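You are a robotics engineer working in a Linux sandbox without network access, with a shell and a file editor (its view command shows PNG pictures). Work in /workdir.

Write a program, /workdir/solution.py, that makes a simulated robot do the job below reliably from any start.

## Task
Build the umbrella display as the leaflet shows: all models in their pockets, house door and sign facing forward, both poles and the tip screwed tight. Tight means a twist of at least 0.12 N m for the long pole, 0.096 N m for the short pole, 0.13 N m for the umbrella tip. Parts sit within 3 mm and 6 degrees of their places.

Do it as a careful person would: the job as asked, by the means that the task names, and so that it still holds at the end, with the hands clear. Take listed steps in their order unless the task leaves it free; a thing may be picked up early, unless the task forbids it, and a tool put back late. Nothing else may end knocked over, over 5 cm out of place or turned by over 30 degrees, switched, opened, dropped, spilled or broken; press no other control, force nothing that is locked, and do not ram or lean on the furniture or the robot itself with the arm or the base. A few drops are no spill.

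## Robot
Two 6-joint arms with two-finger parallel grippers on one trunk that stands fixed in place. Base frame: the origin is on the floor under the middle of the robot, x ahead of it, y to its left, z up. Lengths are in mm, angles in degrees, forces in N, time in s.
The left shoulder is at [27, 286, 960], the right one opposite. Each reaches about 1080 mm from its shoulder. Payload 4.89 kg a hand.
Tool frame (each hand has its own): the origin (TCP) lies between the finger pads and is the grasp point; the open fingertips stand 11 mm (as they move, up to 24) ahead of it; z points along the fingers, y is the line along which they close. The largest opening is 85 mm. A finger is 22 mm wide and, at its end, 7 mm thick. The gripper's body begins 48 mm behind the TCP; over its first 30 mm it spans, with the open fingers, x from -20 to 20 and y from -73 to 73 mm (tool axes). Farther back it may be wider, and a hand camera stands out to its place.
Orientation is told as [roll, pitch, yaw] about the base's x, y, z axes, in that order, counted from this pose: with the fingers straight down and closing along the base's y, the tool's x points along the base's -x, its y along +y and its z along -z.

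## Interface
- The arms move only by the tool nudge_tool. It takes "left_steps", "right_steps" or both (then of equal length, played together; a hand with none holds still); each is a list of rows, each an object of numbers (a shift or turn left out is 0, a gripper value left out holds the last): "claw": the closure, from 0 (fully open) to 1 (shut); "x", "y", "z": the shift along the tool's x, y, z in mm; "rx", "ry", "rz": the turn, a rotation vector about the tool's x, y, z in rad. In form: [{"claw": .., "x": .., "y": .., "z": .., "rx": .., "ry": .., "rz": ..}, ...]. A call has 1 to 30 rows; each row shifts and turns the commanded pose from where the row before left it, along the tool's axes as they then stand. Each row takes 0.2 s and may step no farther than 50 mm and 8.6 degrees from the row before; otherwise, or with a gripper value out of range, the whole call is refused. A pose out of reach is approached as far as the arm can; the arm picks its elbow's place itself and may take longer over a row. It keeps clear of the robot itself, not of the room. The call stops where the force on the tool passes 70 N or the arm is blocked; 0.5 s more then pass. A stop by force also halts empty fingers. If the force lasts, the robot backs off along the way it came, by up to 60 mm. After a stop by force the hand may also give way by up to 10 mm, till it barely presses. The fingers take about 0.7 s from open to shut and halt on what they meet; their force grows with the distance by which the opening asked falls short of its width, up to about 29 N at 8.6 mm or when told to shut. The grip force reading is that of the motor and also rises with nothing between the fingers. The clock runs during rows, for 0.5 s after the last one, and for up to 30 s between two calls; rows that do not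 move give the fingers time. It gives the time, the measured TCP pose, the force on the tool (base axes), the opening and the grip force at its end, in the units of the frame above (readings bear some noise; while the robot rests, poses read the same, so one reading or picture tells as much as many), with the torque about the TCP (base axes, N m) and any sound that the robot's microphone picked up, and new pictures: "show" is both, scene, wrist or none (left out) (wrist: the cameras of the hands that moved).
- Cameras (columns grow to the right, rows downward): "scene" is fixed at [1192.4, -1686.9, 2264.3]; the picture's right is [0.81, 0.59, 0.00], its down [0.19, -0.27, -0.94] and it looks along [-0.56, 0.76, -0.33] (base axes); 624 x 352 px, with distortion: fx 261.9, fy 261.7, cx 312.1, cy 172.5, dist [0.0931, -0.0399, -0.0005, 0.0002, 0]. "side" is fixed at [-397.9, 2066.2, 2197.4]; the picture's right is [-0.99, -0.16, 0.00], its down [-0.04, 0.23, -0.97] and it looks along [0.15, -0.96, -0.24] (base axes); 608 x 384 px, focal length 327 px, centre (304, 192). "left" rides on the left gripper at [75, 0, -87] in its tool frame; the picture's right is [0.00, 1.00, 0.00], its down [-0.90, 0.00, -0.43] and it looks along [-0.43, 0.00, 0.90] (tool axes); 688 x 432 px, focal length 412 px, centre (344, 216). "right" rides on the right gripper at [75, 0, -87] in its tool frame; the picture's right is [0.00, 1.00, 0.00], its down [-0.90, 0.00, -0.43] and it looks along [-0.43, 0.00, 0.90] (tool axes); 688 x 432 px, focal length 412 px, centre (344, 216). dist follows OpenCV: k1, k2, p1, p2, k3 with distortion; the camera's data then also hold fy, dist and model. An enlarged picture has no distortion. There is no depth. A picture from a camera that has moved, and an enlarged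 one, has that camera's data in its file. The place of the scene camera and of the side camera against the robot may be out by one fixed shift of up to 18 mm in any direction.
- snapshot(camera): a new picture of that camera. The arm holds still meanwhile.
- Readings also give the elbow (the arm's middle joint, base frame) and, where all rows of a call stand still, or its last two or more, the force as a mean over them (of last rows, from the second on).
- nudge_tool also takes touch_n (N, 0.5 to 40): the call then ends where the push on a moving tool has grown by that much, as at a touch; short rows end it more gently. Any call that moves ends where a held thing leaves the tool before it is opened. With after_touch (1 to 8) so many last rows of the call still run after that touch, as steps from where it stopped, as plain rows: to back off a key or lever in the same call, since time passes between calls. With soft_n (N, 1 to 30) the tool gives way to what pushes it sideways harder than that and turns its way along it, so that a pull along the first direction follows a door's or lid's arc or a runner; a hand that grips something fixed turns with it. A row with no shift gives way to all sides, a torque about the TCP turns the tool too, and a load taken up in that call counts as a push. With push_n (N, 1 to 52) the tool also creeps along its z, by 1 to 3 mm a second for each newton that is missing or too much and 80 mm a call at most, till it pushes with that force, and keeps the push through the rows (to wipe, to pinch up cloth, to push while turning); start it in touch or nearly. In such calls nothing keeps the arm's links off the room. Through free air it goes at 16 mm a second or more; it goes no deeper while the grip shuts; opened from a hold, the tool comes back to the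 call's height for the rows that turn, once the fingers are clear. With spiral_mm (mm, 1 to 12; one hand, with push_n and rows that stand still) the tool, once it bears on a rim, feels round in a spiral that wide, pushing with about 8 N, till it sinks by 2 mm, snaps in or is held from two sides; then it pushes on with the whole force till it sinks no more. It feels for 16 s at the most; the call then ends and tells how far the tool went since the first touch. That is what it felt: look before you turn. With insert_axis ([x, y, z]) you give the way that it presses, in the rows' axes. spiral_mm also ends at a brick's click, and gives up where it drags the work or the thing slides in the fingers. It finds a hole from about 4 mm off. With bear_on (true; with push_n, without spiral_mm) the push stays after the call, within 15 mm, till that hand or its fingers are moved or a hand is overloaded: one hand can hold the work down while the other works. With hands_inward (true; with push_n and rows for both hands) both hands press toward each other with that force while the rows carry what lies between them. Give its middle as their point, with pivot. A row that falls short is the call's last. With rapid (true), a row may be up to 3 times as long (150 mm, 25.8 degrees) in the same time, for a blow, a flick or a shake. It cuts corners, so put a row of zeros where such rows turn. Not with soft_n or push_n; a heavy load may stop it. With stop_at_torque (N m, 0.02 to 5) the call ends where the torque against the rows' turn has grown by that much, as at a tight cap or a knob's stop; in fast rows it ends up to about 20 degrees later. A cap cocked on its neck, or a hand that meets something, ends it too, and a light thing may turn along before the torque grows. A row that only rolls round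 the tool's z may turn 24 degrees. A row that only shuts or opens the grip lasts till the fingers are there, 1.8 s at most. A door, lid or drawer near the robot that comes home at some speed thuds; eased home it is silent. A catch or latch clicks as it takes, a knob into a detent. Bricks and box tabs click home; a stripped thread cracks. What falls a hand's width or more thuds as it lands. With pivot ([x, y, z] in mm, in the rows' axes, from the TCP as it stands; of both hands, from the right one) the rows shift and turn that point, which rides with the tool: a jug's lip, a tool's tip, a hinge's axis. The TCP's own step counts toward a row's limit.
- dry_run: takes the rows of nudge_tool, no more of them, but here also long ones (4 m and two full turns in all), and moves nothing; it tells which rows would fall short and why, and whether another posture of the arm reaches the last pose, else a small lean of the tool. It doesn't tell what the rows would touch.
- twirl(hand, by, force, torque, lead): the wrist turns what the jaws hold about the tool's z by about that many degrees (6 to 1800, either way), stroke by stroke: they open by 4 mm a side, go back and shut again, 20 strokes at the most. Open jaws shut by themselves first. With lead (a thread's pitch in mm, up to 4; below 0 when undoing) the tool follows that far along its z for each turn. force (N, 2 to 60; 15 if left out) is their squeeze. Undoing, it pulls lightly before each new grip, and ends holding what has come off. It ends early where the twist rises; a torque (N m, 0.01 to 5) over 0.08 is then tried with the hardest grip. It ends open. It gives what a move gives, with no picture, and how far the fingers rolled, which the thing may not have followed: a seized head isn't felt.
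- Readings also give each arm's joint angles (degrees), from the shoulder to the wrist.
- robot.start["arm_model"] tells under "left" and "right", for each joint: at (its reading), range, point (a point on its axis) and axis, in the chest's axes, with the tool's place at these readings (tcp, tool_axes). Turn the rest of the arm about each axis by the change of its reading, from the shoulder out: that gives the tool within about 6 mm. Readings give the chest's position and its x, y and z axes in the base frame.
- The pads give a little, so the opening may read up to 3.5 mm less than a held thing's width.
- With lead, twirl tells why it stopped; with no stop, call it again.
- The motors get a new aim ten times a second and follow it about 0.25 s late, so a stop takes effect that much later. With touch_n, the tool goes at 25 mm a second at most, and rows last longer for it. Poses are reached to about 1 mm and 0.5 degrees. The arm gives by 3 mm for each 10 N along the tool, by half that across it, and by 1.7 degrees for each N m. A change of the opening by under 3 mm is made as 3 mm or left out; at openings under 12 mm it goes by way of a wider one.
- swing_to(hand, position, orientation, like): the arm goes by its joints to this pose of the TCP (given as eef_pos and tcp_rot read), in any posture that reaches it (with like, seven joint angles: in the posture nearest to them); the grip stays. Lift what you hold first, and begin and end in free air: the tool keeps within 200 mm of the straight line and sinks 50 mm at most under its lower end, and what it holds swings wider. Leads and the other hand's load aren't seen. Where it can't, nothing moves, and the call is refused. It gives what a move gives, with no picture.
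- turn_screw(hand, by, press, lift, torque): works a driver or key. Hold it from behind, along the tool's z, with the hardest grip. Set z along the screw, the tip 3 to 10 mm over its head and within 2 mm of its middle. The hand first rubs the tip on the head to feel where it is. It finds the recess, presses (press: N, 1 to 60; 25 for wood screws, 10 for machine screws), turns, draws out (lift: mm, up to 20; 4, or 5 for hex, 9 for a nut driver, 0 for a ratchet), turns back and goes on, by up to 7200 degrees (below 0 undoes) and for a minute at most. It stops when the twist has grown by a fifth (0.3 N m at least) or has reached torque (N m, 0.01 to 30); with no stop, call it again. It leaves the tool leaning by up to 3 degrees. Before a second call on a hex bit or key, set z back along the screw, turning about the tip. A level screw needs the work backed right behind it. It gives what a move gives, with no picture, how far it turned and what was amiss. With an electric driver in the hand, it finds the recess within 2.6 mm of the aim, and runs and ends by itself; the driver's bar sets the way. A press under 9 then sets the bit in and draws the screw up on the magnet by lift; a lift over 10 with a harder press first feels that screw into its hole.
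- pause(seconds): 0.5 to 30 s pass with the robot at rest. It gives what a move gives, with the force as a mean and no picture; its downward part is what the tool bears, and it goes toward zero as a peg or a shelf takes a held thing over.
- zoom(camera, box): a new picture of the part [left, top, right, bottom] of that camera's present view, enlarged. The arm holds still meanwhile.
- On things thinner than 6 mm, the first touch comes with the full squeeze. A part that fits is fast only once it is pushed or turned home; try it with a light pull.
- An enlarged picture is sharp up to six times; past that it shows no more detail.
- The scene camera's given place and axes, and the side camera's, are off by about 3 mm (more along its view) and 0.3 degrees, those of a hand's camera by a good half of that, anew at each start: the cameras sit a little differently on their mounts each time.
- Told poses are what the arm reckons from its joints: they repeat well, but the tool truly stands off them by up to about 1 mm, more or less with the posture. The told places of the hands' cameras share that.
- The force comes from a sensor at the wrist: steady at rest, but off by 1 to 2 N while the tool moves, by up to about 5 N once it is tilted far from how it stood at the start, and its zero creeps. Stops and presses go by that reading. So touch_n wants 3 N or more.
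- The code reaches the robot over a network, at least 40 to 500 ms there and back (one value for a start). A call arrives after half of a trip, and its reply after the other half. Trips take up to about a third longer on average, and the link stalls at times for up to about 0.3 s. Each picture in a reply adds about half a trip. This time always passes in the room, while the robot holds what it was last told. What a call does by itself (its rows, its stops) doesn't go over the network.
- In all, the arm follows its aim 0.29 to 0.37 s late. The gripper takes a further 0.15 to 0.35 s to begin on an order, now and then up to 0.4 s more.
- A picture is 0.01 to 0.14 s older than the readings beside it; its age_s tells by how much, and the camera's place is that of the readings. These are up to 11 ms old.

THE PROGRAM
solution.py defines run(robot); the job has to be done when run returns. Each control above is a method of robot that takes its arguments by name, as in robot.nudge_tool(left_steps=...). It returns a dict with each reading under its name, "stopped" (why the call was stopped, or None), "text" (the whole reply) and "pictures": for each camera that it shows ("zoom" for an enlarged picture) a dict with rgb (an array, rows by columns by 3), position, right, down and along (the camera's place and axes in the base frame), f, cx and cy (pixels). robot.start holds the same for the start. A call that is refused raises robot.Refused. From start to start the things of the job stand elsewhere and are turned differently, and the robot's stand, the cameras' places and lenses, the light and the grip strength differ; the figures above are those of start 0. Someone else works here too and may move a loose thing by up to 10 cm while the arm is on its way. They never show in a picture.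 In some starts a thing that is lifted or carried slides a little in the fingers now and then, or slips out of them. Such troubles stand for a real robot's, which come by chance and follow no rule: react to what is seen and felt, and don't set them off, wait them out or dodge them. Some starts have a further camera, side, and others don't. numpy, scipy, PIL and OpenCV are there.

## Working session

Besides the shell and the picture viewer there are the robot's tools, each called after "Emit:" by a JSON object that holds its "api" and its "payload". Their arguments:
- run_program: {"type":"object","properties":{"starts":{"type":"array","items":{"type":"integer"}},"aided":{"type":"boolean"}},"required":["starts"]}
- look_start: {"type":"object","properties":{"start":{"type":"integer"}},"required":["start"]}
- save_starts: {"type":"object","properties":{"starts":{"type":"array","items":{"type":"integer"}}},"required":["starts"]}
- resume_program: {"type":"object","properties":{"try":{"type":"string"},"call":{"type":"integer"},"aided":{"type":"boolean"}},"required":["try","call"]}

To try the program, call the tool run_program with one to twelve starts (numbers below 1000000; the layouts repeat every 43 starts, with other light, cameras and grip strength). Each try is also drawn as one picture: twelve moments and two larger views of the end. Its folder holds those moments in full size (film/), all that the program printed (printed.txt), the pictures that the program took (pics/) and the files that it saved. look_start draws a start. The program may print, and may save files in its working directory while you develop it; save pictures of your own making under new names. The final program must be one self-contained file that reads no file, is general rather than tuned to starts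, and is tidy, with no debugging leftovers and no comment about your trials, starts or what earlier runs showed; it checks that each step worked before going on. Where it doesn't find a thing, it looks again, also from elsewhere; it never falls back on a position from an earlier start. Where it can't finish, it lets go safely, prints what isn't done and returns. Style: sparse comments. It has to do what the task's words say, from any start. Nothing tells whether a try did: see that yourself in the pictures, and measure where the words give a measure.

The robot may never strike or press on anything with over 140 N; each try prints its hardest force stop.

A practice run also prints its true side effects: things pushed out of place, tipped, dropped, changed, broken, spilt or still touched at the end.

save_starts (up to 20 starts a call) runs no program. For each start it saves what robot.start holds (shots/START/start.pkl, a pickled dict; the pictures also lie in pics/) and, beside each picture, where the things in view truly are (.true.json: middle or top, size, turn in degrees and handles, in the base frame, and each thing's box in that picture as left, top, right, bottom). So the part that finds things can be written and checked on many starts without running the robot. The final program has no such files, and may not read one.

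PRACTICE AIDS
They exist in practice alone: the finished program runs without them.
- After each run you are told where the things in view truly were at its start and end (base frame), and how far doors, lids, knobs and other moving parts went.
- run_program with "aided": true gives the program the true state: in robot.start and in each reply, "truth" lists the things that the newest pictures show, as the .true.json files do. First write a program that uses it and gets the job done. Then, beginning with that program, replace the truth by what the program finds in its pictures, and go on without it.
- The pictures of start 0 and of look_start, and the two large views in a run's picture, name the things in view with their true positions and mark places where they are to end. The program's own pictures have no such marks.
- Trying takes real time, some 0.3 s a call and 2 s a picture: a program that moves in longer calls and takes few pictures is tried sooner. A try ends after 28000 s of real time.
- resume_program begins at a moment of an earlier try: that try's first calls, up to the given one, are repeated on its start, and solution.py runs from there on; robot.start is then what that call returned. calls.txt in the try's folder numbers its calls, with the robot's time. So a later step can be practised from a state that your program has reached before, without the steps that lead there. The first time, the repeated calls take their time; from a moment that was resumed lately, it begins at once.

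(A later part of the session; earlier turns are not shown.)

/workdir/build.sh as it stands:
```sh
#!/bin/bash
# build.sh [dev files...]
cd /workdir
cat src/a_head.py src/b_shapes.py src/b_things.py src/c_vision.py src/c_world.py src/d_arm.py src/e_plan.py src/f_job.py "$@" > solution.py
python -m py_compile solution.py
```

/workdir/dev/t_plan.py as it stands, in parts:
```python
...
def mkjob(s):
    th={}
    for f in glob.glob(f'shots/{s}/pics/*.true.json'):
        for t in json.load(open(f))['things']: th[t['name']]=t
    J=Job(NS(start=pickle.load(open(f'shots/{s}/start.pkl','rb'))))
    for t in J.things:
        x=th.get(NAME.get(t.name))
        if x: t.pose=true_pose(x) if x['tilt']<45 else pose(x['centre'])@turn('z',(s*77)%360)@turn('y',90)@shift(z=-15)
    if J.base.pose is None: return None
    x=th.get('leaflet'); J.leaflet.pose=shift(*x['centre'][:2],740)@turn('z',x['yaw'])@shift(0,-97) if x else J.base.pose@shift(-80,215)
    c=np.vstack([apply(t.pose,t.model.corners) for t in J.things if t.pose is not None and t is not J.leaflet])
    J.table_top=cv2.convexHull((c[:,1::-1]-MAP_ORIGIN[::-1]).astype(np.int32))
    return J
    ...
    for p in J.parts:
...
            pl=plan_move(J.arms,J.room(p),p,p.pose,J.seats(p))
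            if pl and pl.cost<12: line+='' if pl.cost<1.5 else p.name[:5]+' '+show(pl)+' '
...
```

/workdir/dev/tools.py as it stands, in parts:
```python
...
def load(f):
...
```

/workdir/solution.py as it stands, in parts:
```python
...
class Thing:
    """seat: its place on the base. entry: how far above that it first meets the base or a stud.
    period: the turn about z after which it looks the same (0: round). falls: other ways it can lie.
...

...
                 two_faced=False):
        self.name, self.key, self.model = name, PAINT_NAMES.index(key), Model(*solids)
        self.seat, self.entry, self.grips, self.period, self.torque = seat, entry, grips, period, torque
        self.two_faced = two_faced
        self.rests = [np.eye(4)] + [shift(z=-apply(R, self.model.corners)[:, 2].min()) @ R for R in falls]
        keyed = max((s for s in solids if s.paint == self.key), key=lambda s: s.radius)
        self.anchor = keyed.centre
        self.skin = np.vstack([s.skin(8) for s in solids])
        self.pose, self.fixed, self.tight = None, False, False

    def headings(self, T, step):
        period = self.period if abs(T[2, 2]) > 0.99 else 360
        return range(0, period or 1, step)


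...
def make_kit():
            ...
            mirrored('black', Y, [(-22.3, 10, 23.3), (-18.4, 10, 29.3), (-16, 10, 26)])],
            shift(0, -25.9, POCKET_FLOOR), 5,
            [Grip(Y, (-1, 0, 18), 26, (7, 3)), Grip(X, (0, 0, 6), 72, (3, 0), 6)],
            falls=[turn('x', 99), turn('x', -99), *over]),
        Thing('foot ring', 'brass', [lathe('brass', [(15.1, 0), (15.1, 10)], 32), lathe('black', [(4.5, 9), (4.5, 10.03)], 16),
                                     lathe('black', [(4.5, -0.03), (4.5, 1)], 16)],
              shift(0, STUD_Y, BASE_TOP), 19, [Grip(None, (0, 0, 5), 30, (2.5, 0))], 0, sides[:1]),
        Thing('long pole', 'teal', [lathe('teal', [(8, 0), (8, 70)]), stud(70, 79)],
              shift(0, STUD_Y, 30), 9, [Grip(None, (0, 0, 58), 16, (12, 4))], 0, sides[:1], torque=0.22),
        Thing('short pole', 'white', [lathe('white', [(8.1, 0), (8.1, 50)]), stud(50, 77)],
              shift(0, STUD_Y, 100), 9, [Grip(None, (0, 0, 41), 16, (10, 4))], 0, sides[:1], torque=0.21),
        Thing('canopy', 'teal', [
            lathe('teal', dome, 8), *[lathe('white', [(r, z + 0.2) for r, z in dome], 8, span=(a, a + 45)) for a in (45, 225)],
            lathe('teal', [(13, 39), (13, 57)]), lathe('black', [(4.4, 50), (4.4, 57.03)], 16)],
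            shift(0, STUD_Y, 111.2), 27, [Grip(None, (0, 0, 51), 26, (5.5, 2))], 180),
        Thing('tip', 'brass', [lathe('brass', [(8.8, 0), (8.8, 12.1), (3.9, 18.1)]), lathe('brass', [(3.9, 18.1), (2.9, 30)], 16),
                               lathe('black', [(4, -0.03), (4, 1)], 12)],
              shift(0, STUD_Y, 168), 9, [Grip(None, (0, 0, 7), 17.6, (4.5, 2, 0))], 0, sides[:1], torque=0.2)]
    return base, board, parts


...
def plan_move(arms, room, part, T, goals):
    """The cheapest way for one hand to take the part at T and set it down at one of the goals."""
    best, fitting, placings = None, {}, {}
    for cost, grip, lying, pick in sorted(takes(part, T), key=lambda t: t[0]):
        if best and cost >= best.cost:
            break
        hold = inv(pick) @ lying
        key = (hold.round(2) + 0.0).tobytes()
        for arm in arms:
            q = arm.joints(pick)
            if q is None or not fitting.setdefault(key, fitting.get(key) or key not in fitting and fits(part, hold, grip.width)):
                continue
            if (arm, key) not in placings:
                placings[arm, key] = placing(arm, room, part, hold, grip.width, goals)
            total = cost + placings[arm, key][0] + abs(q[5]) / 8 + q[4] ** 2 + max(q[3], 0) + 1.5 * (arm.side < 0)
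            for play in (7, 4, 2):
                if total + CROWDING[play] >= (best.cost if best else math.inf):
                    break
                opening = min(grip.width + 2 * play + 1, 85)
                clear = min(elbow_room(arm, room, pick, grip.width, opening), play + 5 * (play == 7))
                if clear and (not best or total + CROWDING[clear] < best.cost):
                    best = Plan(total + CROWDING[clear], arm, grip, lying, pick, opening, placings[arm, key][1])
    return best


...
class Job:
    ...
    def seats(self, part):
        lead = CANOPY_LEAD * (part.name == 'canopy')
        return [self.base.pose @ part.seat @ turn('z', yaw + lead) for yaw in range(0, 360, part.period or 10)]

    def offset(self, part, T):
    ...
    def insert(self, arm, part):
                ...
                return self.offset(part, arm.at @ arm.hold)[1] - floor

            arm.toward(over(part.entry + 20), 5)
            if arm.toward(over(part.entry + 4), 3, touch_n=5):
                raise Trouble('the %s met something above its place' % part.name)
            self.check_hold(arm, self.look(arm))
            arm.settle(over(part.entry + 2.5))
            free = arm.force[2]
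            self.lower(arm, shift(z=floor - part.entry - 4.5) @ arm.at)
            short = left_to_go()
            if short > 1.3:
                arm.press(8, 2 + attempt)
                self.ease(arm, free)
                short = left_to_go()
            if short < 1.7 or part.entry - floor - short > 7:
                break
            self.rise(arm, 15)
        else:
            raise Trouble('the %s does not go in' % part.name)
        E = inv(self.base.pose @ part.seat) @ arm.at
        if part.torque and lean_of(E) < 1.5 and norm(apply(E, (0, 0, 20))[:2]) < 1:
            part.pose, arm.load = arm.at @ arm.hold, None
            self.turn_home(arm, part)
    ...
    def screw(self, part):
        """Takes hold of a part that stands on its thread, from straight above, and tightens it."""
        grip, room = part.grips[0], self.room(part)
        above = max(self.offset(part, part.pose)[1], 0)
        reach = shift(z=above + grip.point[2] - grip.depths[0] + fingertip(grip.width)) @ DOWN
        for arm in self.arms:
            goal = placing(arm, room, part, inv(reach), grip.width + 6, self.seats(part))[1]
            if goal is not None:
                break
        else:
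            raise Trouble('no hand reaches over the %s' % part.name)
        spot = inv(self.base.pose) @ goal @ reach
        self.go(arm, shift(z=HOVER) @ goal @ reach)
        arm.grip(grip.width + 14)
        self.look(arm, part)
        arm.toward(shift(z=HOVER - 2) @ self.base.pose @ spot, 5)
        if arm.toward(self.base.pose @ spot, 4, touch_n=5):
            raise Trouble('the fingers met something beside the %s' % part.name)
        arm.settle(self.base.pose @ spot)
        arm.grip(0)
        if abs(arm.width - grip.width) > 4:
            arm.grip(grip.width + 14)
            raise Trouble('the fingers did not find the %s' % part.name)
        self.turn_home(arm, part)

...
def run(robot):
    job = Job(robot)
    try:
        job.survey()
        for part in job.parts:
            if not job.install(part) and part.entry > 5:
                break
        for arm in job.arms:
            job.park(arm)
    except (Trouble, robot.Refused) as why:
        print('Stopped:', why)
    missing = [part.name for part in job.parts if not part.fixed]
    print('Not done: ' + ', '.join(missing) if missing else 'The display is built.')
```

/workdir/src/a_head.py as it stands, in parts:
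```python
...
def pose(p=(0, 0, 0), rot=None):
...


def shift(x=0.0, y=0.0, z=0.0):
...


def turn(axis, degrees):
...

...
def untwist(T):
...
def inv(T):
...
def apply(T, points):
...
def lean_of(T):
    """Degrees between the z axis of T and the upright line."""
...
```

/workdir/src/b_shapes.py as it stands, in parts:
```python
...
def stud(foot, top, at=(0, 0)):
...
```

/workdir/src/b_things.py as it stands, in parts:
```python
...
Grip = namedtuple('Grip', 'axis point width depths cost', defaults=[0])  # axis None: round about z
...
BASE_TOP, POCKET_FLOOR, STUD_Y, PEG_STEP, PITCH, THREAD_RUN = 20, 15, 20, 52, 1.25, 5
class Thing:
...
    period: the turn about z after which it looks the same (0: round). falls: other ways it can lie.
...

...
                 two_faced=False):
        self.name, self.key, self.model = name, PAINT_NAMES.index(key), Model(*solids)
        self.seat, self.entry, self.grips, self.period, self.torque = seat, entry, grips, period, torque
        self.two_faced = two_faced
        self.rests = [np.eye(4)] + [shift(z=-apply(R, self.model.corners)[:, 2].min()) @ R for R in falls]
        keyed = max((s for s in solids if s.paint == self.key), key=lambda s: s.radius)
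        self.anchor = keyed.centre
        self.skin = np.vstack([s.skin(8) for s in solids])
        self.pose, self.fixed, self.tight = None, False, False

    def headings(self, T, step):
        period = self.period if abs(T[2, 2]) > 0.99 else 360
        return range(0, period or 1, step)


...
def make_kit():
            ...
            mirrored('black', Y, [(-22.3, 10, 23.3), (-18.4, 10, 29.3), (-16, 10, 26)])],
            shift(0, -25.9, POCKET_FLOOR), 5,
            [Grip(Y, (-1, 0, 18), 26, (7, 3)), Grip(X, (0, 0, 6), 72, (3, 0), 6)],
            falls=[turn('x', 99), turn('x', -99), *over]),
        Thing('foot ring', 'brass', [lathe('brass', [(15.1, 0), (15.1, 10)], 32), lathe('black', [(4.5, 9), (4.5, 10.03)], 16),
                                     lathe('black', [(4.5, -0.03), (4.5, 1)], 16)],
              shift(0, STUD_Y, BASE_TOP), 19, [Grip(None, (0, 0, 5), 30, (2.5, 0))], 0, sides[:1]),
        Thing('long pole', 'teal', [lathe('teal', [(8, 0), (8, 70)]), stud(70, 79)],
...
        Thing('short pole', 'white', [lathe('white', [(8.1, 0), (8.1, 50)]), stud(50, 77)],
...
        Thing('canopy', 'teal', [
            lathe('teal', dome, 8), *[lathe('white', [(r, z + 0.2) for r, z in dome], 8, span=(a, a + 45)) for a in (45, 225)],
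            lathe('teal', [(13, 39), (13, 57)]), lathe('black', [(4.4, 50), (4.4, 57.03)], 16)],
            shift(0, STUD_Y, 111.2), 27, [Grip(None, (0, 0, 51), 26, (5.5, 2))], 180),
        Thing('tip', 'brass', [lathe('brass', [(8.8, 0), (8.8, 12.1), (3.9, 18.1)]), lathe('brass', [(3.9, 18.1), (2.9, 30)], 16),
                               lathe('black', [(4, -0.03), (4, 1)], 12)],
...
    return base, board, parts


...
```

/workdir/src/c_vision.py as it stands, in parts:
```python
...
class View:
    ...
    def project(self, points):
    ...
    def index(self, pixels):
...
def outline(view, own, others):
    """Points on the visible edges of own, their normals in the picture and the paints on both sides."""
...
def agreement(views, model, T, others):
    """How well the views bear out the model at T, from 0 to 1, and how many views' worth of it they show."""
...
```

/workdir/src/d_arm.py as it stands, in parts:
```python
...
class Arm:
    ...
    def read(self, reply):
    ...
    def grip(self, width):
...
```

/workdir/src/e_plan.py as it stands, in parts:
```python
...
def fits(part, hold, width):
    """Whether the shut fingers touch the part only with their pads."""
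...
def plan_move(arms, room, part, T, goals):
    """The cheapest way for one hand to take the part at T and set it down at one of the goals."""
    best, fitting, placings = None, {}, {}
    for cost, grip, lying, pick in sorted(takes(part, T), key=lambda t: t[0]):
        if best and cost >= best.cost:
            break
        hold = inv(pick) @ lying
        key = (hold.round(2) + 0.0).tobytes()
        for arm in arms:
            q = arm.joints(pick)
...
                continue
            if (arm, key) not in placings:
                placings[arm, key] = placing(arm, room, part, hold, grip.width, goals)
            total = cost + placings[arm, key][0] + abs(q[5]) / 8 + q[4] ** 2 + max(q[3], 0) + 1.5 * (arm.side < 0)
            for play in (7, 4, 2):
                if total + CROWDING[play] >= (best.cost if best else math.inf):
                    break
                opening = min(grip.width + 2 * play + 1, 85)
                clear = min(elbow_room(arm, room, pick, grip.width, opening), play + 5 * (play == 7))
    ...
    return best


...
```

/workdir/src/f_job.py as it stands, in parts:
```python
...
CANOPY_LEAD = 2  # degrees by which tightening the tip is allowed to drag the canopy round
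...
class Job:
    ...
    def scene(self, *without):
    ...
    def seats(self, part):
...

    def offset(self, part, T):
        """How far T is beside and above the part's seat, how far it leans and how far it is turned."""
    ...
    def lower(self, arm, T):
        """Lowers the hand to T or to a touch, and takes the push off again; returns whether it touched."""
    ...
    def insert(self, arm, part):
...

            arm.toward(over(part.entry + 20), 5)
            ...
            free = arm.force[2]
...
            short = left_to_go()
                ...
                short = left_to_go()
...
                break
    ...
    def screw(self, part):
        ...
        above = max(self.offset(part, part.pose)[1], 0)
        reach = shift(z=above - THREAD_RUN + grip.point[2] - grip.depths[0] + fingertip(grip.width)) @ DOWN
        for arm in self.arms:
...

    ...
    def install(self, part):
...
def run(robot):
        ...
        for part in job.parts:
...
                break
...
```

```bash
cd /workdir; python - <<'E'
s=open('src/b_things.py').read()
s=s.replace("shift(0, STUD_Y, 30), 9,","shift(0, STUD_Y, 30), 4,").replace("shift(0, STUD_Y, 100), 9,","shift(0, STUD_Y, 100), 4,")
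s=s.replace("shift(0, STUD_Y, 168), 9, [Grip(None, (0, 0, 7), 17.6, (4.5, 2, 0))], 0,","shift(0, STUD_Y, 168), 4,\n              [Grip(None, (0, 0, 7), 17.6, (4.5, 2, 0, -2.5)), Grip(None, (0, 0, 29), 8, (4,), 9), Grip(Z, (0, 0, 15), 30, (4, 2), 9)], 0,")
s=s.replace("entry: how far above that it first meets the base or a stud.","entry: how far it sinks into its pocket or over its stud.")
open('src/b_things.py','w').write(s)
s=open('src/f_job.py').read()
s=s.replace('''        lead = CANOPY_LEAD * (part.name == 'canopy')
        return [self.base.pose @ part.seat @ turn('z', yaw + lead) for yaw in range(0, 360, part.period or 10)]
''','''        """The poses in which the part may be let go on the base; a thread holds it above its seat."""
        seat = self.base.pose @ part.seat @ shift(z=THREAD_RUN if part.torque else 0)
        return [seat @ turn('z', yaw + CANOPY_LEAD * (part.name == 'canopy')) for yaw in range(0, 360, part.period or 10)]
''')
s=s.replace("self.lower(arm, shift(z=floor - part.entry - 4.5) @ arm.at)","self.lower(arm, shift(z=-part.entry - 4.5) @ arm.at)")
s=s.replace("if short < 1.7 or part.entry - floor - short > 7:","if short < 1.7 or part.entry - short > 7:")
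s=s.replace("reach = shift(z=above + grip.point[2]","reach = shift(z=above - THREAD_RUN + grip.point[2]")
s=s.replace("if not job.install(part) and part.entry > 5:","if not job.install(part) and part.seat[2, 3] >= BASE_TOP:")
open('src/f_job.py','w').write(s)
s=open('src/e_plan.py').read()
s=s.replace('''            if q is None or not fitting.setdefault(key, fitting.get(key) or key not in fitting and fits(part, hold, grip.width)):
                continue
''','''            if q is not None and key not in fitting:
                fitting[key] = fits(part, hold, grip.width)
            if q is None or not fitting[key]:
                continue
''')
open('src/e_plan.py','w').write(s)
s=open('dev/t_plan.py').read()
s=s.replace("J.base.pose@shift(0,215)","J.base.pose@shift(-80,215)").replace("        if p.pose is not None:\n","        if p.pose is not None and (len(sys.argv)<2 or p.name in sys.argv):\n")
open('dev/t_plan.py','w').write(s)
E
python dev/t_plan.py tip house | tr '\n' '|'
cat > dev/debug.py <<'E'


# ================= DEBUG (dev builds only)
import time as _time, pickle as _pickle, os as _os
np.set_printoptions(precision=2, suppress=True, linewidth=200)
_D = dict(n=0, truth={}, job=None, clock=0, calls=0)
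_NAME = {'base': 'display base', 'house': 'display house', 'boat': 'display boat', 'sign': 'display sign', 'car': 'display car', 'canopy': 'umbrella canopy', 'tip': 'umbrella tip'}
def _p(*a): print('[%3d %4.0fs]' % (_D['calls'], _D['clock']), *a, flush=True)
def _tw(T): return np.r_[T[:3, 3], np.degrees(untwist(T)[3:])].round(2)
def _err(t):
    x = _D['truth'].get(_NAME.get(t.name, t.name))
    if not x or t.pose is None: return ''
    return 'true %s yaw %s tilt %s; est-true %s' % (x['centre'], x['yaw'], x['tilt'], (apply(t.pose, t.model.centre) - x['centre']).round(1))
class _Robot:
    def __init__(s, r): s.r = r; s.start = r.start; s.Refused = r.Refused
    def __getattr__(s, k):
        def f(**kw):
            out = getattr(s.r, k)(**kw); _D['calls'] += 1; _D['clock'] = out.get('clock', _D['clock'])
            for t in out.get('truth', []): _D['truth'][t['name']] = t
            if k == 'twirl' or 'push_n' in kw: _p('   ', k, {a: b for a, b in kw.items() if 'steps' not in a and a != 'insert_axis'}, out['text'].split('\n')[0][:230], '|', [(a, out[a]) for a in out if 'rolled' in a or 'went' in a], out.get('left_eef_pos'))
            elif out.get('stopped'): _p('    stopped:', out['stopped'][:150], out.get('left_eef_pos'), out.get('left_wrist_force'))
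            for a in out:
                if 'sound' in a or 'heard' in a: _p('    sound', out[a])
            return out
        return f
def _wrap(cls, name, after=None, before=None):
    f = getattr(cls, name)
    def g(self, *a, **k):
        if before: before(self, *a, **k)
        r = f(self, *a, **k)
        if after: after(self, r, *a, **k)
        return r
    setattr(cls, name, g)
def _overlay(job, view, *a):
    _D['job'] = job
    im = view.rgb[:, :, ::-1].copy(); sc = job.scene()
    for i, own in enumerate(sc):
        if own[0] is job.leaflet.model: continue
        p = outline(view, [own], sc[:i] + sc[i + 1:])[0]
        if len(p): im[view.index(view.project(p))] = (255, 0, 255)
    cv2.imwrite('o%03d.jpg' % _D['calls'], im[::-1, ::-1])
_wrap(Job, 'look', lambda j, v, *a: _overlay(j, v))
_wrap(Job, 'survey', lambda j, r: [_p(t.name, None if t.pose is None else _tw(t.pose), _err(t)) for t in j.things])
_wrap(Job, 'calibrate', lambda j, r, arm: _p('calibrated', arm.hand, _tw(arm.lens_fix), _tw(j.base.pose)))
_wrap(Job, 'find', lambda j, r, t, v, least: j.table_top is not None and _p('  find', t.name, '%.2f' % r, v[-1].arm.hand, None if t.pose is None else _tw(t.pose), 'off', None if t.pose is None else np.round(j.offset(t, t.pose), 1), _err(t)))
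_wrap(Job, 'take', lambda j, r, p, pl, *a: _p('  took', p.name, 'width', pl.arm.width), lambda j, p, pl, *a: _p('  plan', p.name, pl.arm.hand, 'cost %.1f' % pl.cost, 'grip', pl.grip.axis, pl.grip.width, 'open', pl.opening, 'lean %.0f/%.0f' % (lean_of(pl.pick), lean_of(pl.goal @ inv(pl.lying) @ pl.pick)), 'goal', pl.goal[:3, 3]))
_wrap(Job, 'check_hold', lambda j, r, arm, v: (_overlay(j, v), _p('  hold', _tw(inv(_D['hold']) @ arm.hold), 'q %.2f' % agreement([v], arm.load.model, v.tool @ arm.hold, j.scene(arm.load))[0], 'off', _tw(inv(j.base.pose @ arm.load.seat) @ arm.at @ arm.hold)[:3], 'base', _tw(j.base.pose)[[0, 1, 2, 5]], 'F', arm.force)), lambda j, arm, v: _D.update(hold=arm.hold))
_wrap(Job, 'install', lambda j, r, p: _p('INSTALLED' if r else 'FAILED', p.name, 'cpu %.0f' % _time.process_time()), lambda j, p: _p('==', p.name))
_run = run
def run(robot):
    for t in robot.start.get('truth', []): _D['truth'][t['name']] = t
    _run(_Robot(robot))
E
./build.sh dev/debug.py
```

```text
 0 tip L15/15(1.9)  1.2s| 1 tip STAGE L0/0(0.2)  3.2s| 2 tip L30/60(7.6)  2.1s| 3 house R0/0(1.9) tip L30/60(7.8)  1.8s| 4 tip L15/15(1.8)  1.6s| 5 tip L15/75(8.7)  1.5s| 6  0.1s| 7 tip L30/60(7.6)  1.9s| 8  0.1s| 9 tip STAGE L15/15(1.7)  2.5s|10 tip L30/60(7.7)  2.0s|11 tip L60/30(7.4)  2.0s|12 tip L30/60(10.1)  1.9s|13 tip L30/60(7.8)  1.8s|14  0.4s|15 tip R30/60(9.3)  2.4s|16 tip L30/60(7.6)  1.3s|17 tip L30/60(7.7)  2.0s|18 tip R0/0(1.8)  1.0s|19  0.4s|20 tip STAGE L0/0(3.3)  4.0s|21 tip STAGE L0/0(6.5)  4.4s|22 tip L30/60(8.0)  1.7s|23 house R30/30(4.1) tip STAGE L0/0(0.0)  3.6s|24 tip STAGE L0/0(3.3)  3.8s|25 tip L30/60(7.7)  2.2s|26 tip L30/60(8.5)  2.1s|27 tip STAGE R0/0(6.1)  3.3s|28 tip L30/60(7.8)  1.5s|29 tip L30/60(7.7)  1.8s|30 tip L30/60(8.1)  1.7s|31  0.2s|
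```

```bash
cd /workdir && cat build.sh && wc -l src/*.py dev/*.py && cat src/a_head.py src/b_shapes.py src/b_things.py
```

```text
#!/bin/bash
# build.sh [dev files...]
cd /workdir
cat src/a_head.py src/b_shapes.py src/b_things.py src/c_vision.py src/c_world.py src/d_arm.py src/e_plan.py src/f_job.py "$@" > solution.py
python -m py_compile solution.py
    87 src/a_head.py
   122 src/b_shapes.py
    98 src/b_things.py
   179 src/c_vision.py
   200 src/c_world.py
   112 src/d_arm.py
   129 src/e_plan.py
   533 src/f_job.py
    44 dev/collect.py
    65 dev/core.py
    52 dev/debug.py
    71 dev/dims.py
    23 dev/lib.py
    38 dev/models0.py
    27 dev/p1.py
    23 dev/p2.py
    24 dev/p3.py
    20 dev/p4.py
    16 dev/p5.py
    29 dev/stats.py
    22 dev/t_close.py
    29 dev/t_plan.py
    23 dev/t_survey.py
    21 dev/tools.py
  1987 total
"""Builds the umbrella display. The left hand assembles; the right hand fetches what lies out of its reach."""
import math
from collections import namedtuple
from functools import cached_property, lru_cache
from itertools import product, takewhile

import cv2
import numpy as np
from numpy.lib.stride_tricks import sliding_window_view
from scipy.spatial import ConvexHull
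from scipy.spatial.transform import Rotation

UP = np.array([0.0, 0.0, 1.0])
TABLE = 740.0


class Trouble(Exception):
    """A step did not work and has to be tried afresh."""


# ---------------------------------------------------------------- poses

def pose(p=(0, 0, 0), rot=None):
    T = np.eye(4)
    T[:3, 3] = p
    if rot is not None:
        T[:3, :3] = rot
    return T


def shift(x=0.0, y=0.0, z=0.0):
    return pose((x, y, z))


def turn(axis, degrees):
    c, s = math.cos(math.radians(degrees)), math.sin(math.radians(degrees))
    i, j = {'x': (1, 2), 'y': (2, 0), 'z': (0, 1)}[axis]
    T = np.eye(4)
    T[i, i], T[i, j], T[j, i], T[j, j] = c, -s, s, c
    return T


def twist(v):
    return pose(v[:3], Rotation.from_rotvec(v[3:]).as_matrix())


def untwist(T):
    return np.r_[T[:3, 3], Rotation.from_matrix(T[:3, :3]).as_rotvec()]


def inv(T):
    return pose(-T[:3, :3].T @ T[:3, 3], T[:3, :3].T)


def apply(T, points):
    return np.asarray(points, float) @ T[:3, :3].T + T[:3, 3]


def norm(v):
    return np.linalg.norm(v, axis=-1)


def angle(A, B):
    return math.degrees(math.acos(np.clip(((A[:3, :3] * B[:3, :3]).sum() - 1) / 2, -1, 1)))


def gap(A, B):
    return float(norm(A[:3, 3] - B[:3, 3]))


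def heading(T):
    return math.degrees(math.atan2(T[1, 0], T[0, 0]))


def lean_of(T):
    """Degrees between the z axis of T and the upright line."""
    return math.degrees(math.acos(min(abs(T[2, 2]), 1)))


def between(A, B, step, swing=7.5):
    """Poses on the straight way from A (left out) to B."""
    v = untwist(inv(A) @ B)
    n = max(1, math.ceil(max(norm(v[:3]) / step, math.degrees(norm(v[3:])) / swing)))
    return [A @ twist(v * i / n) for i in range(1, n + 1)]


DOWN = turn('y', 180)


# ---------------------------------------------------------------- shapes

ANY = (-999, 999)
PAINTS = {  # ranges of hue, of saturation and of brightness against the table
    'teal': ((152, 195), (0.17, 9), (0.1, 9)), 'green': ((62, 108), (0.2, 9), (0.2, 9)),
    'sky': ((197, 214), (0.13, 9), (0.2, 9)), 'blue': ((215, 248), (0.2, 9), (0.15, 9)),
    'red': ((-12, 15), (0.35, 9), (0.2, 9)), 'orange': ((16, 29), (0.6, 9), (0.2, 9)),
    'wood': ((23, 35), (0.35, 0.63), (0.3, 9)), 'brass': ((33, 62), (0.5, 9), (0.15, 9)),
    'white': (ANY, (-9, 0.3), (0.68, 9)), 'grey': (ANY, (-9, 0.16), (-9, 0.95)),
    'steel': (ANY, (-9, 0.35), ANY), 'black': (ANY, ANY, (-9, 0.42))}
PAINT_NAMES = list(PAINTS)


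class Solid:
    """A convex piece of one paint."""

    def __init__(self, paint, corners):
        self.paint, self.corners = PAINT_NAMES.index(paint), np.array(corners, float)
        hull = ConvexHull(self.corners)
        planes, face = np.unique(hull.equations.round(5) + 0.0, axis=0, return_inverse=True)
        face = face.ravel()
        self.normals, self.offsets = planes[:, :3], planes[:, 3]
        self.centre = (self.corners.min(0) + self.corners.max(0)) / 2
        self.radius = norm(self.corners - self.centre).max()
        self.triangles = self.corners[hull.simplices]
        self.edges = [(*self.corners[np.delete(hull.simplices[i], k)], self.normals[face[i]], self.normals[face[j]])
                      for i, row in enumerate(hull.neighbors) for k, j in enumerate(row) if face[i] < face[j]]

    def meet(self, origin, rays):
        """Indices of the unit rays that hit, and their depths."""
        v = self.centre - origin
        near = np.flatnonzero(v @ v - (rays @ v) ** 2 < self.radius ** 2)
        slope = rays[near] @ self.normals.T
        slope[slope == 0] = 1e-12
        t = -(self.normals @ origin + self.offsets) / slope
        enter, leave = np.where(slope < 0, t, -np.inf).max(1), np.where(slope > 0, t, np.inf).min(1)
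        hit = (enter < leave) & (enter > 0)
        return near[hit], enter[hit]

    def skin(self, spacing):
        points = []
        for a, b, c in self.triangles:
            n = math.ceil(max(norm(b - a), norm(c - a), norm(c - b)) / spacing)
            i, j = np.nonzero(np.add.outer(np.arange(n + 1), np.arange(n + 1)) <= n)
            points.append(a + np.outer(i, b - a) / n + np.outer(j, c - a) / n)
        points = np.vstack(points)
        return points[np.unique(np.floor(points / spacing * 1.5), axis=0, return_index=True)[1]]


class Model:
    def __init__(self, *solids):
        self.solids = solids
        self.corners = np.vstack([s.corners for s in solids])
        self.edges = np.array([e for s in solids for e in s.edges])
        self.centre = (self.corners.min(0) + self.corners.max(0)) / 2
        self.radius = norm(self.corners - self.centre).max()


def box(paint, x, y, z):
    """Each span is a pair, or a half width about the middle."""
    return Solid(paint, list(product(*[s if isinstance(s, tuple) else (-s, s) for s in (x, y, z)])))


def mirrored(paint, axis, corners):
    corners = np.array(corners, float)
    return Solid(paint, np.vstack([corners, corners * (1 - 2 * np.eye(3)[axis])]))


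def lathe(paint, profile, sides=24, at=(0, 0), span=(0, 360)):
    angles = np.radians(np.arange(span[0], min(span[1] + 1, span[0] + 360), 360 / sides))
    return Solid(paint, [(at[0] + r * math.cos(a), at[1] + r * math.sin(a), z) for r, z in profile for a in angles])


def stud(foot, top, at=(0, 0)):
    return lathe('steel', [(3.9, foot), (3.9, top - 2), (3, top)], 12, at)


def cast(origin, rays, scene):
    """Depth, paint and owner of what each ray meets first among (model, pose) pairs."""
    depth, paint, owner = np.full(len(rays), np.inf), np.full(len(rays), -1), np.full(len(rays), -1)
    for k, (model, T) in enumerate(scene):
        o = apply(inv(T), origin)
        d = rays @ T[:3, :3]
        v = model.centre - o
        near = np.flatnonzero(v @ v - (d @ v) ** 2 < model.radius ** 2)
        d = d[near]
        for solid in model.solids if len(near) else ():
            i, t = solid.meet(o, d)
            i = near[i]
            first = t < depth[i]
            i = i[first]
            depth[i], paint[i], owner[i] = t[first], solid.paint, k
    return depth, paint, owner


def fingertip(width):
    """How far the fingertips stand ahead of the TCP."""
    return math.sqrt(57.5 ** 2 - (width / 2 - 5.7) ** 2) - 33


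@lru_cache(None)
def fingers(width):
    h, tip = width / 2, fingertip(width)
    solids = [box('black', 20, 42, (-100, -48))]
    for s in (1, -1):
        solids += [box('black', 11, (s * h, s * (h + 7)), (tip - 37, tip)),
                   box('black', 8, (s * (h + 7), s * (h + 13.5)), (tip - 40, tip - 6)),
                   mirrored('black', 0, [(x, s * y, z) for x, y, z in [
                       (14, h + 1, tip - 37), (14, h + 15, tip - 37), (14, h + 1, tip - 50), (14, h + 33, tip - 44),
                       (20, 10, -66), (14, 73, -66), (20, 10, -86), (14, 73, -86)]])]
    return Model(*solids)


@lru_cache(None)
def hand_points(width):
    body = [box('black', (30, 100), 19, (-135, -83)), box('black', (-55, -30), 20, (-120, -82)),
            lathe('black', [(40, -100), (40, -190)], 12)]
    fine = [s.skin(3) for s in fingers(width).solids[1:] if s.radius < 25]
    coarse = [s.skin(7) for s in (*fingers(width).solids, *body) if s.radius >= 25]
    return np.vstack(fine + coarse)


# ---------------------------------------------------------------- the kit

Grip = namedtuple('Grip', 'axis point width depths cost', defaults=[0])  # axis None: round about z
X, Y, Z = range(3)
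BASE_TOP, POCKET_FLOOR, STUD_Y, PEG_STEP, PITCH, THREAD_RUN = 20, 15, 20, 52, 1.25, 5


class Thing:
    """seat: its place on the base. entry: how far it sinks into its pocket or over its stud.
    period: the turn about z after which it looks the same (0: round). falls: other ways it can lie.
    two_faced: only its paint tells front from back."""

    def __init__(self, name, key, solids, seat=None, entry=0, grips=(), period=360, falls=(), torque=0,
                 two_faced=False):
        self.name, self.key, self.model = name, PAINT_NAMES.index(key), Model(*solids)
        self.seat, self.entry, self.grips, self.period, self.torque = seat, entry, grips, period, torque
        self.two_faced = two_faced
        self.rests = [np.eye(4)] + [shift(z=-apply(R, self.model.corners)[:, 2].min()) @ R for R in falls]
        keyed = max((s for s in solids if s.paint == self.key), key=lambda s: s.radius)
        self.anchor = keyed.centre
        self.skin = np.vstack([s.skin(8) for s in solids])
        self.pose, self.fixed, self.tight = None, False, False

    def headings(self, T, step):
        period = self.period if abs(T[2, 2]) > 0.99 else 360
        return range(0, period or 1, step)


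def pocket(x, y):
    return box('teal', x, y, (19.9, 20.03))


def make_kit():
    sides = [turn('y', 90), turn('y', -90)]
    faces = [turn('x', 90), turn('x', -90)]
    over = [turn('x', 180)]
    dome = [(82.9, 1), (65.2, 21.2), (40.4, 36.6), (13.3, 42.2)]
    base = Thing('base', 'green', [
        box('teal', 100, 85, (0, 19.95)), box('green', (-100, 28.3), (-6.9, 85), (19.9, 20)),
        box('sky', (28.3, 100), (-6.9, 85), (19.9, 20)), box('grey', 100, (-47.6, -6.9), (19.9, 20)),
        pocket((-77, -31.1), (11, 52.7)), pocket((37.3, 67.2), (-0.1, 67.6)), pocket(36.9, (-42.1, -9.6)),
        pocket(55.6, (-77.1, -62)), stud(BASE_TOP, 39.2, (0, STUD_Y))])
    board = Thing('pole board', 'wood', [
        box('wood', 75, 24.8, (0, 10)),
        *[lathe('wood', [(3.6, 10), (3.6, 19)], 12, (x, 0)) for x in (-PEG_STEP, 0, PEG_STEP)]], period=180)
    parts = [
        Thing('house', 'red', [
            box('green', 22.1, 20.1, (1.2, 8)), box('white', 18, 15, (8, 32.1)),
            mirrored('red', Y, [(-19.9, 17, 32.1), (19.9, 17, 32.1), (0, 17, 46.9)]),
            box('teal', 4.1, (-15.3, -14), (8, 23.9)),
            *[box('sky', x, (-15.3, -14), (17.5, 26)) for x in ((7.5, 14.6), (-14.6, -7.5))]],
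            shift(-54, 31.9, POCKET_FLOOR), 5,
            [Grip(Y, (0, 0, 36), 34, (12, 7)), Grip(X, (0, 0, 32), 40, (12, 7), 2)],
            falls=[turn('y', 95), turn('y', -95), turn('x', 97), turn('x', -97), turn('y', 143), turn('y', -143)],
            two_faced=True),
        Thing('boat', 'orange', [
            box('sky', 14, 33.1, (1.1, 8)),
            mirrored('orange', X, [(x, y, z) for x, y in ((0, -30.4), (11.8, -5.6), (10.6, 27.9)) for z in (8, 19.3)]),
            box('white', 7.6, (-3.7, 15.9), (19.3, 30)), box('black', 7.9, (-4, 8), (23.6, 27.6))],
            shift(52.3, 33.8, POCKET_FLOOR), 5,
            [Grip(X, (0, 6, 26), 16, (4, 1)), Grip(X, (0, 2, 16), 23.5, (5, 2), 1), Grip(Y, (0, 0, 6), 66, (3, 0), 6)],
            falls=[turn('y', 104), turn('y', -104), *over]),
        Thing('sign', 'teal', [box('teal', 55.3, 7.1, (1.1, 40)), box('white', 53.5, (-7.2, -6), (7.4, 38.4))],
              shift(0, -69.7, POCKET_FLOOR), 5,
              [Grip(Y, (0, 0, 28), 14, (12, 7)), Grip(Y, (25, 0, 25), 14, (10,), 3), Grip(Y, (-25, 0, 25), 14, (10,), 3),
               Grip(Z, (0, 0, 20), 40, (4, 0), 6)], falls=faces + sides + over, two_faced=True),
        Thing('car', 'blue', [
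            box('grey', 36.2, 15.1, (1.2, 8)),
            mirrored('blue', Y, [(x, 12.7, z) for x, z in ((-34, 11.3), (33.8, 11.3), (-34, 21.3), (33.8, 18.9), (15.7, 22))]),
            mirrored('blue', Y, [(-24.3, 12.1, 20), (15.5, 12.1, 20), (-17.2, 11.6, 30.9), (6.1, 11.6, 30.9)]),
            mirrored('black', Y, [(12.8, 10, 23.3), (7.6, 10, 29.3), (5, 10, 26)]),
            mirrored('black', Y, [(-22.3, 10, 23.3), (-18.4, 10, 29.3), (-16, 10, 26)])],
            shift(0, -25.9, POCKET_FLOOR), 5,
            [Grip(Y, (-1, 0, 18), 26, (7, 3)), Grip(X, (0, 0, 6), 72, (3, 0), 6)],
            falls=[turn('x', 99), turn('x', -99), *over]),
        Thing('foot ring', 'brass', [lathe('brass', [(15.1, 0), (15.1, 10)], 32), lathe('black', [(4.5, 9), (4.5, 10.03)], 16),
                                     lathe('black', [(4.5, -0.03), (4.5, 1)], 16)],
              shift(0, STUD_Y, BASE_TOP), 19, [Grip(None, (0, 0, 5), 30, (2.5, 0))], 0, sides[:1]),
        Thing('long pole', 'teal', [lathe('teal', [(8, 0), (8, 70)]), stud(70, 79)],
              shift(0, STUD_Y, 30), 4, [Grip(None, (0, 0, 58), 16, (12, 4))], 0, sides[:1], torque=0.22),
        Thing('short pole', 'white', [lathe('white', [(8.1, 0), (8.1, 50)]), stud(50, 77)],
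              shift(0, STUD_Y, 100), 4, [Grip(None, (0, 0, 41), 16, (10, 4))], 0, sides[:1], torque=0.21),
        Thing('canopy', 'teal', [
            lathe('teal', dome, 8), *[lathe('white', [(r, z + 0.2) for r, z in dome], 8, span=(a, a + 45)) for a in (45, 225)],
            lathe('teal', [(13, 39), (13, 57)]), lathe('black', [(4.4, 50), (4.4, 57.03)], 16)],
            shift(0, STUD_Y, 111.2), 27, [Grip(None, (0, 0, 51), 26, (5.5, 2))], 180),
        Thing('tip', 'brass', [lathe('brass', [(8.8, 0), (8.8, 12.1), (3.9, 18.1)]), lathe('brass', [(3.9, 18.1), (2.9, 30)], 16),
                               lathe('black', [(4, -0.03), (4, 1)], 12)],
              shift(0, STUD_Y, 168), 4,
              [Grip(None, (0, 0, 7), 17.6, (4.5, 2, 0, -2.5)), Grip(None, (0, 0, 29), 8, (4,), 9), Grip(Z, (0, 0, 15), 30, (4, 2), 9)], 0, sides[:1], torque=0.2)]
    return base, board, parts


def make_leaflet():
    """The room that the leaning leaflet takes, from its front edge back."""
    return Thing('leaflet', 'white', [mirrored('white', X, [(225, -4, 0), (225, 115, 270), (225, 150, 270), (225, 200, 0)])])
```

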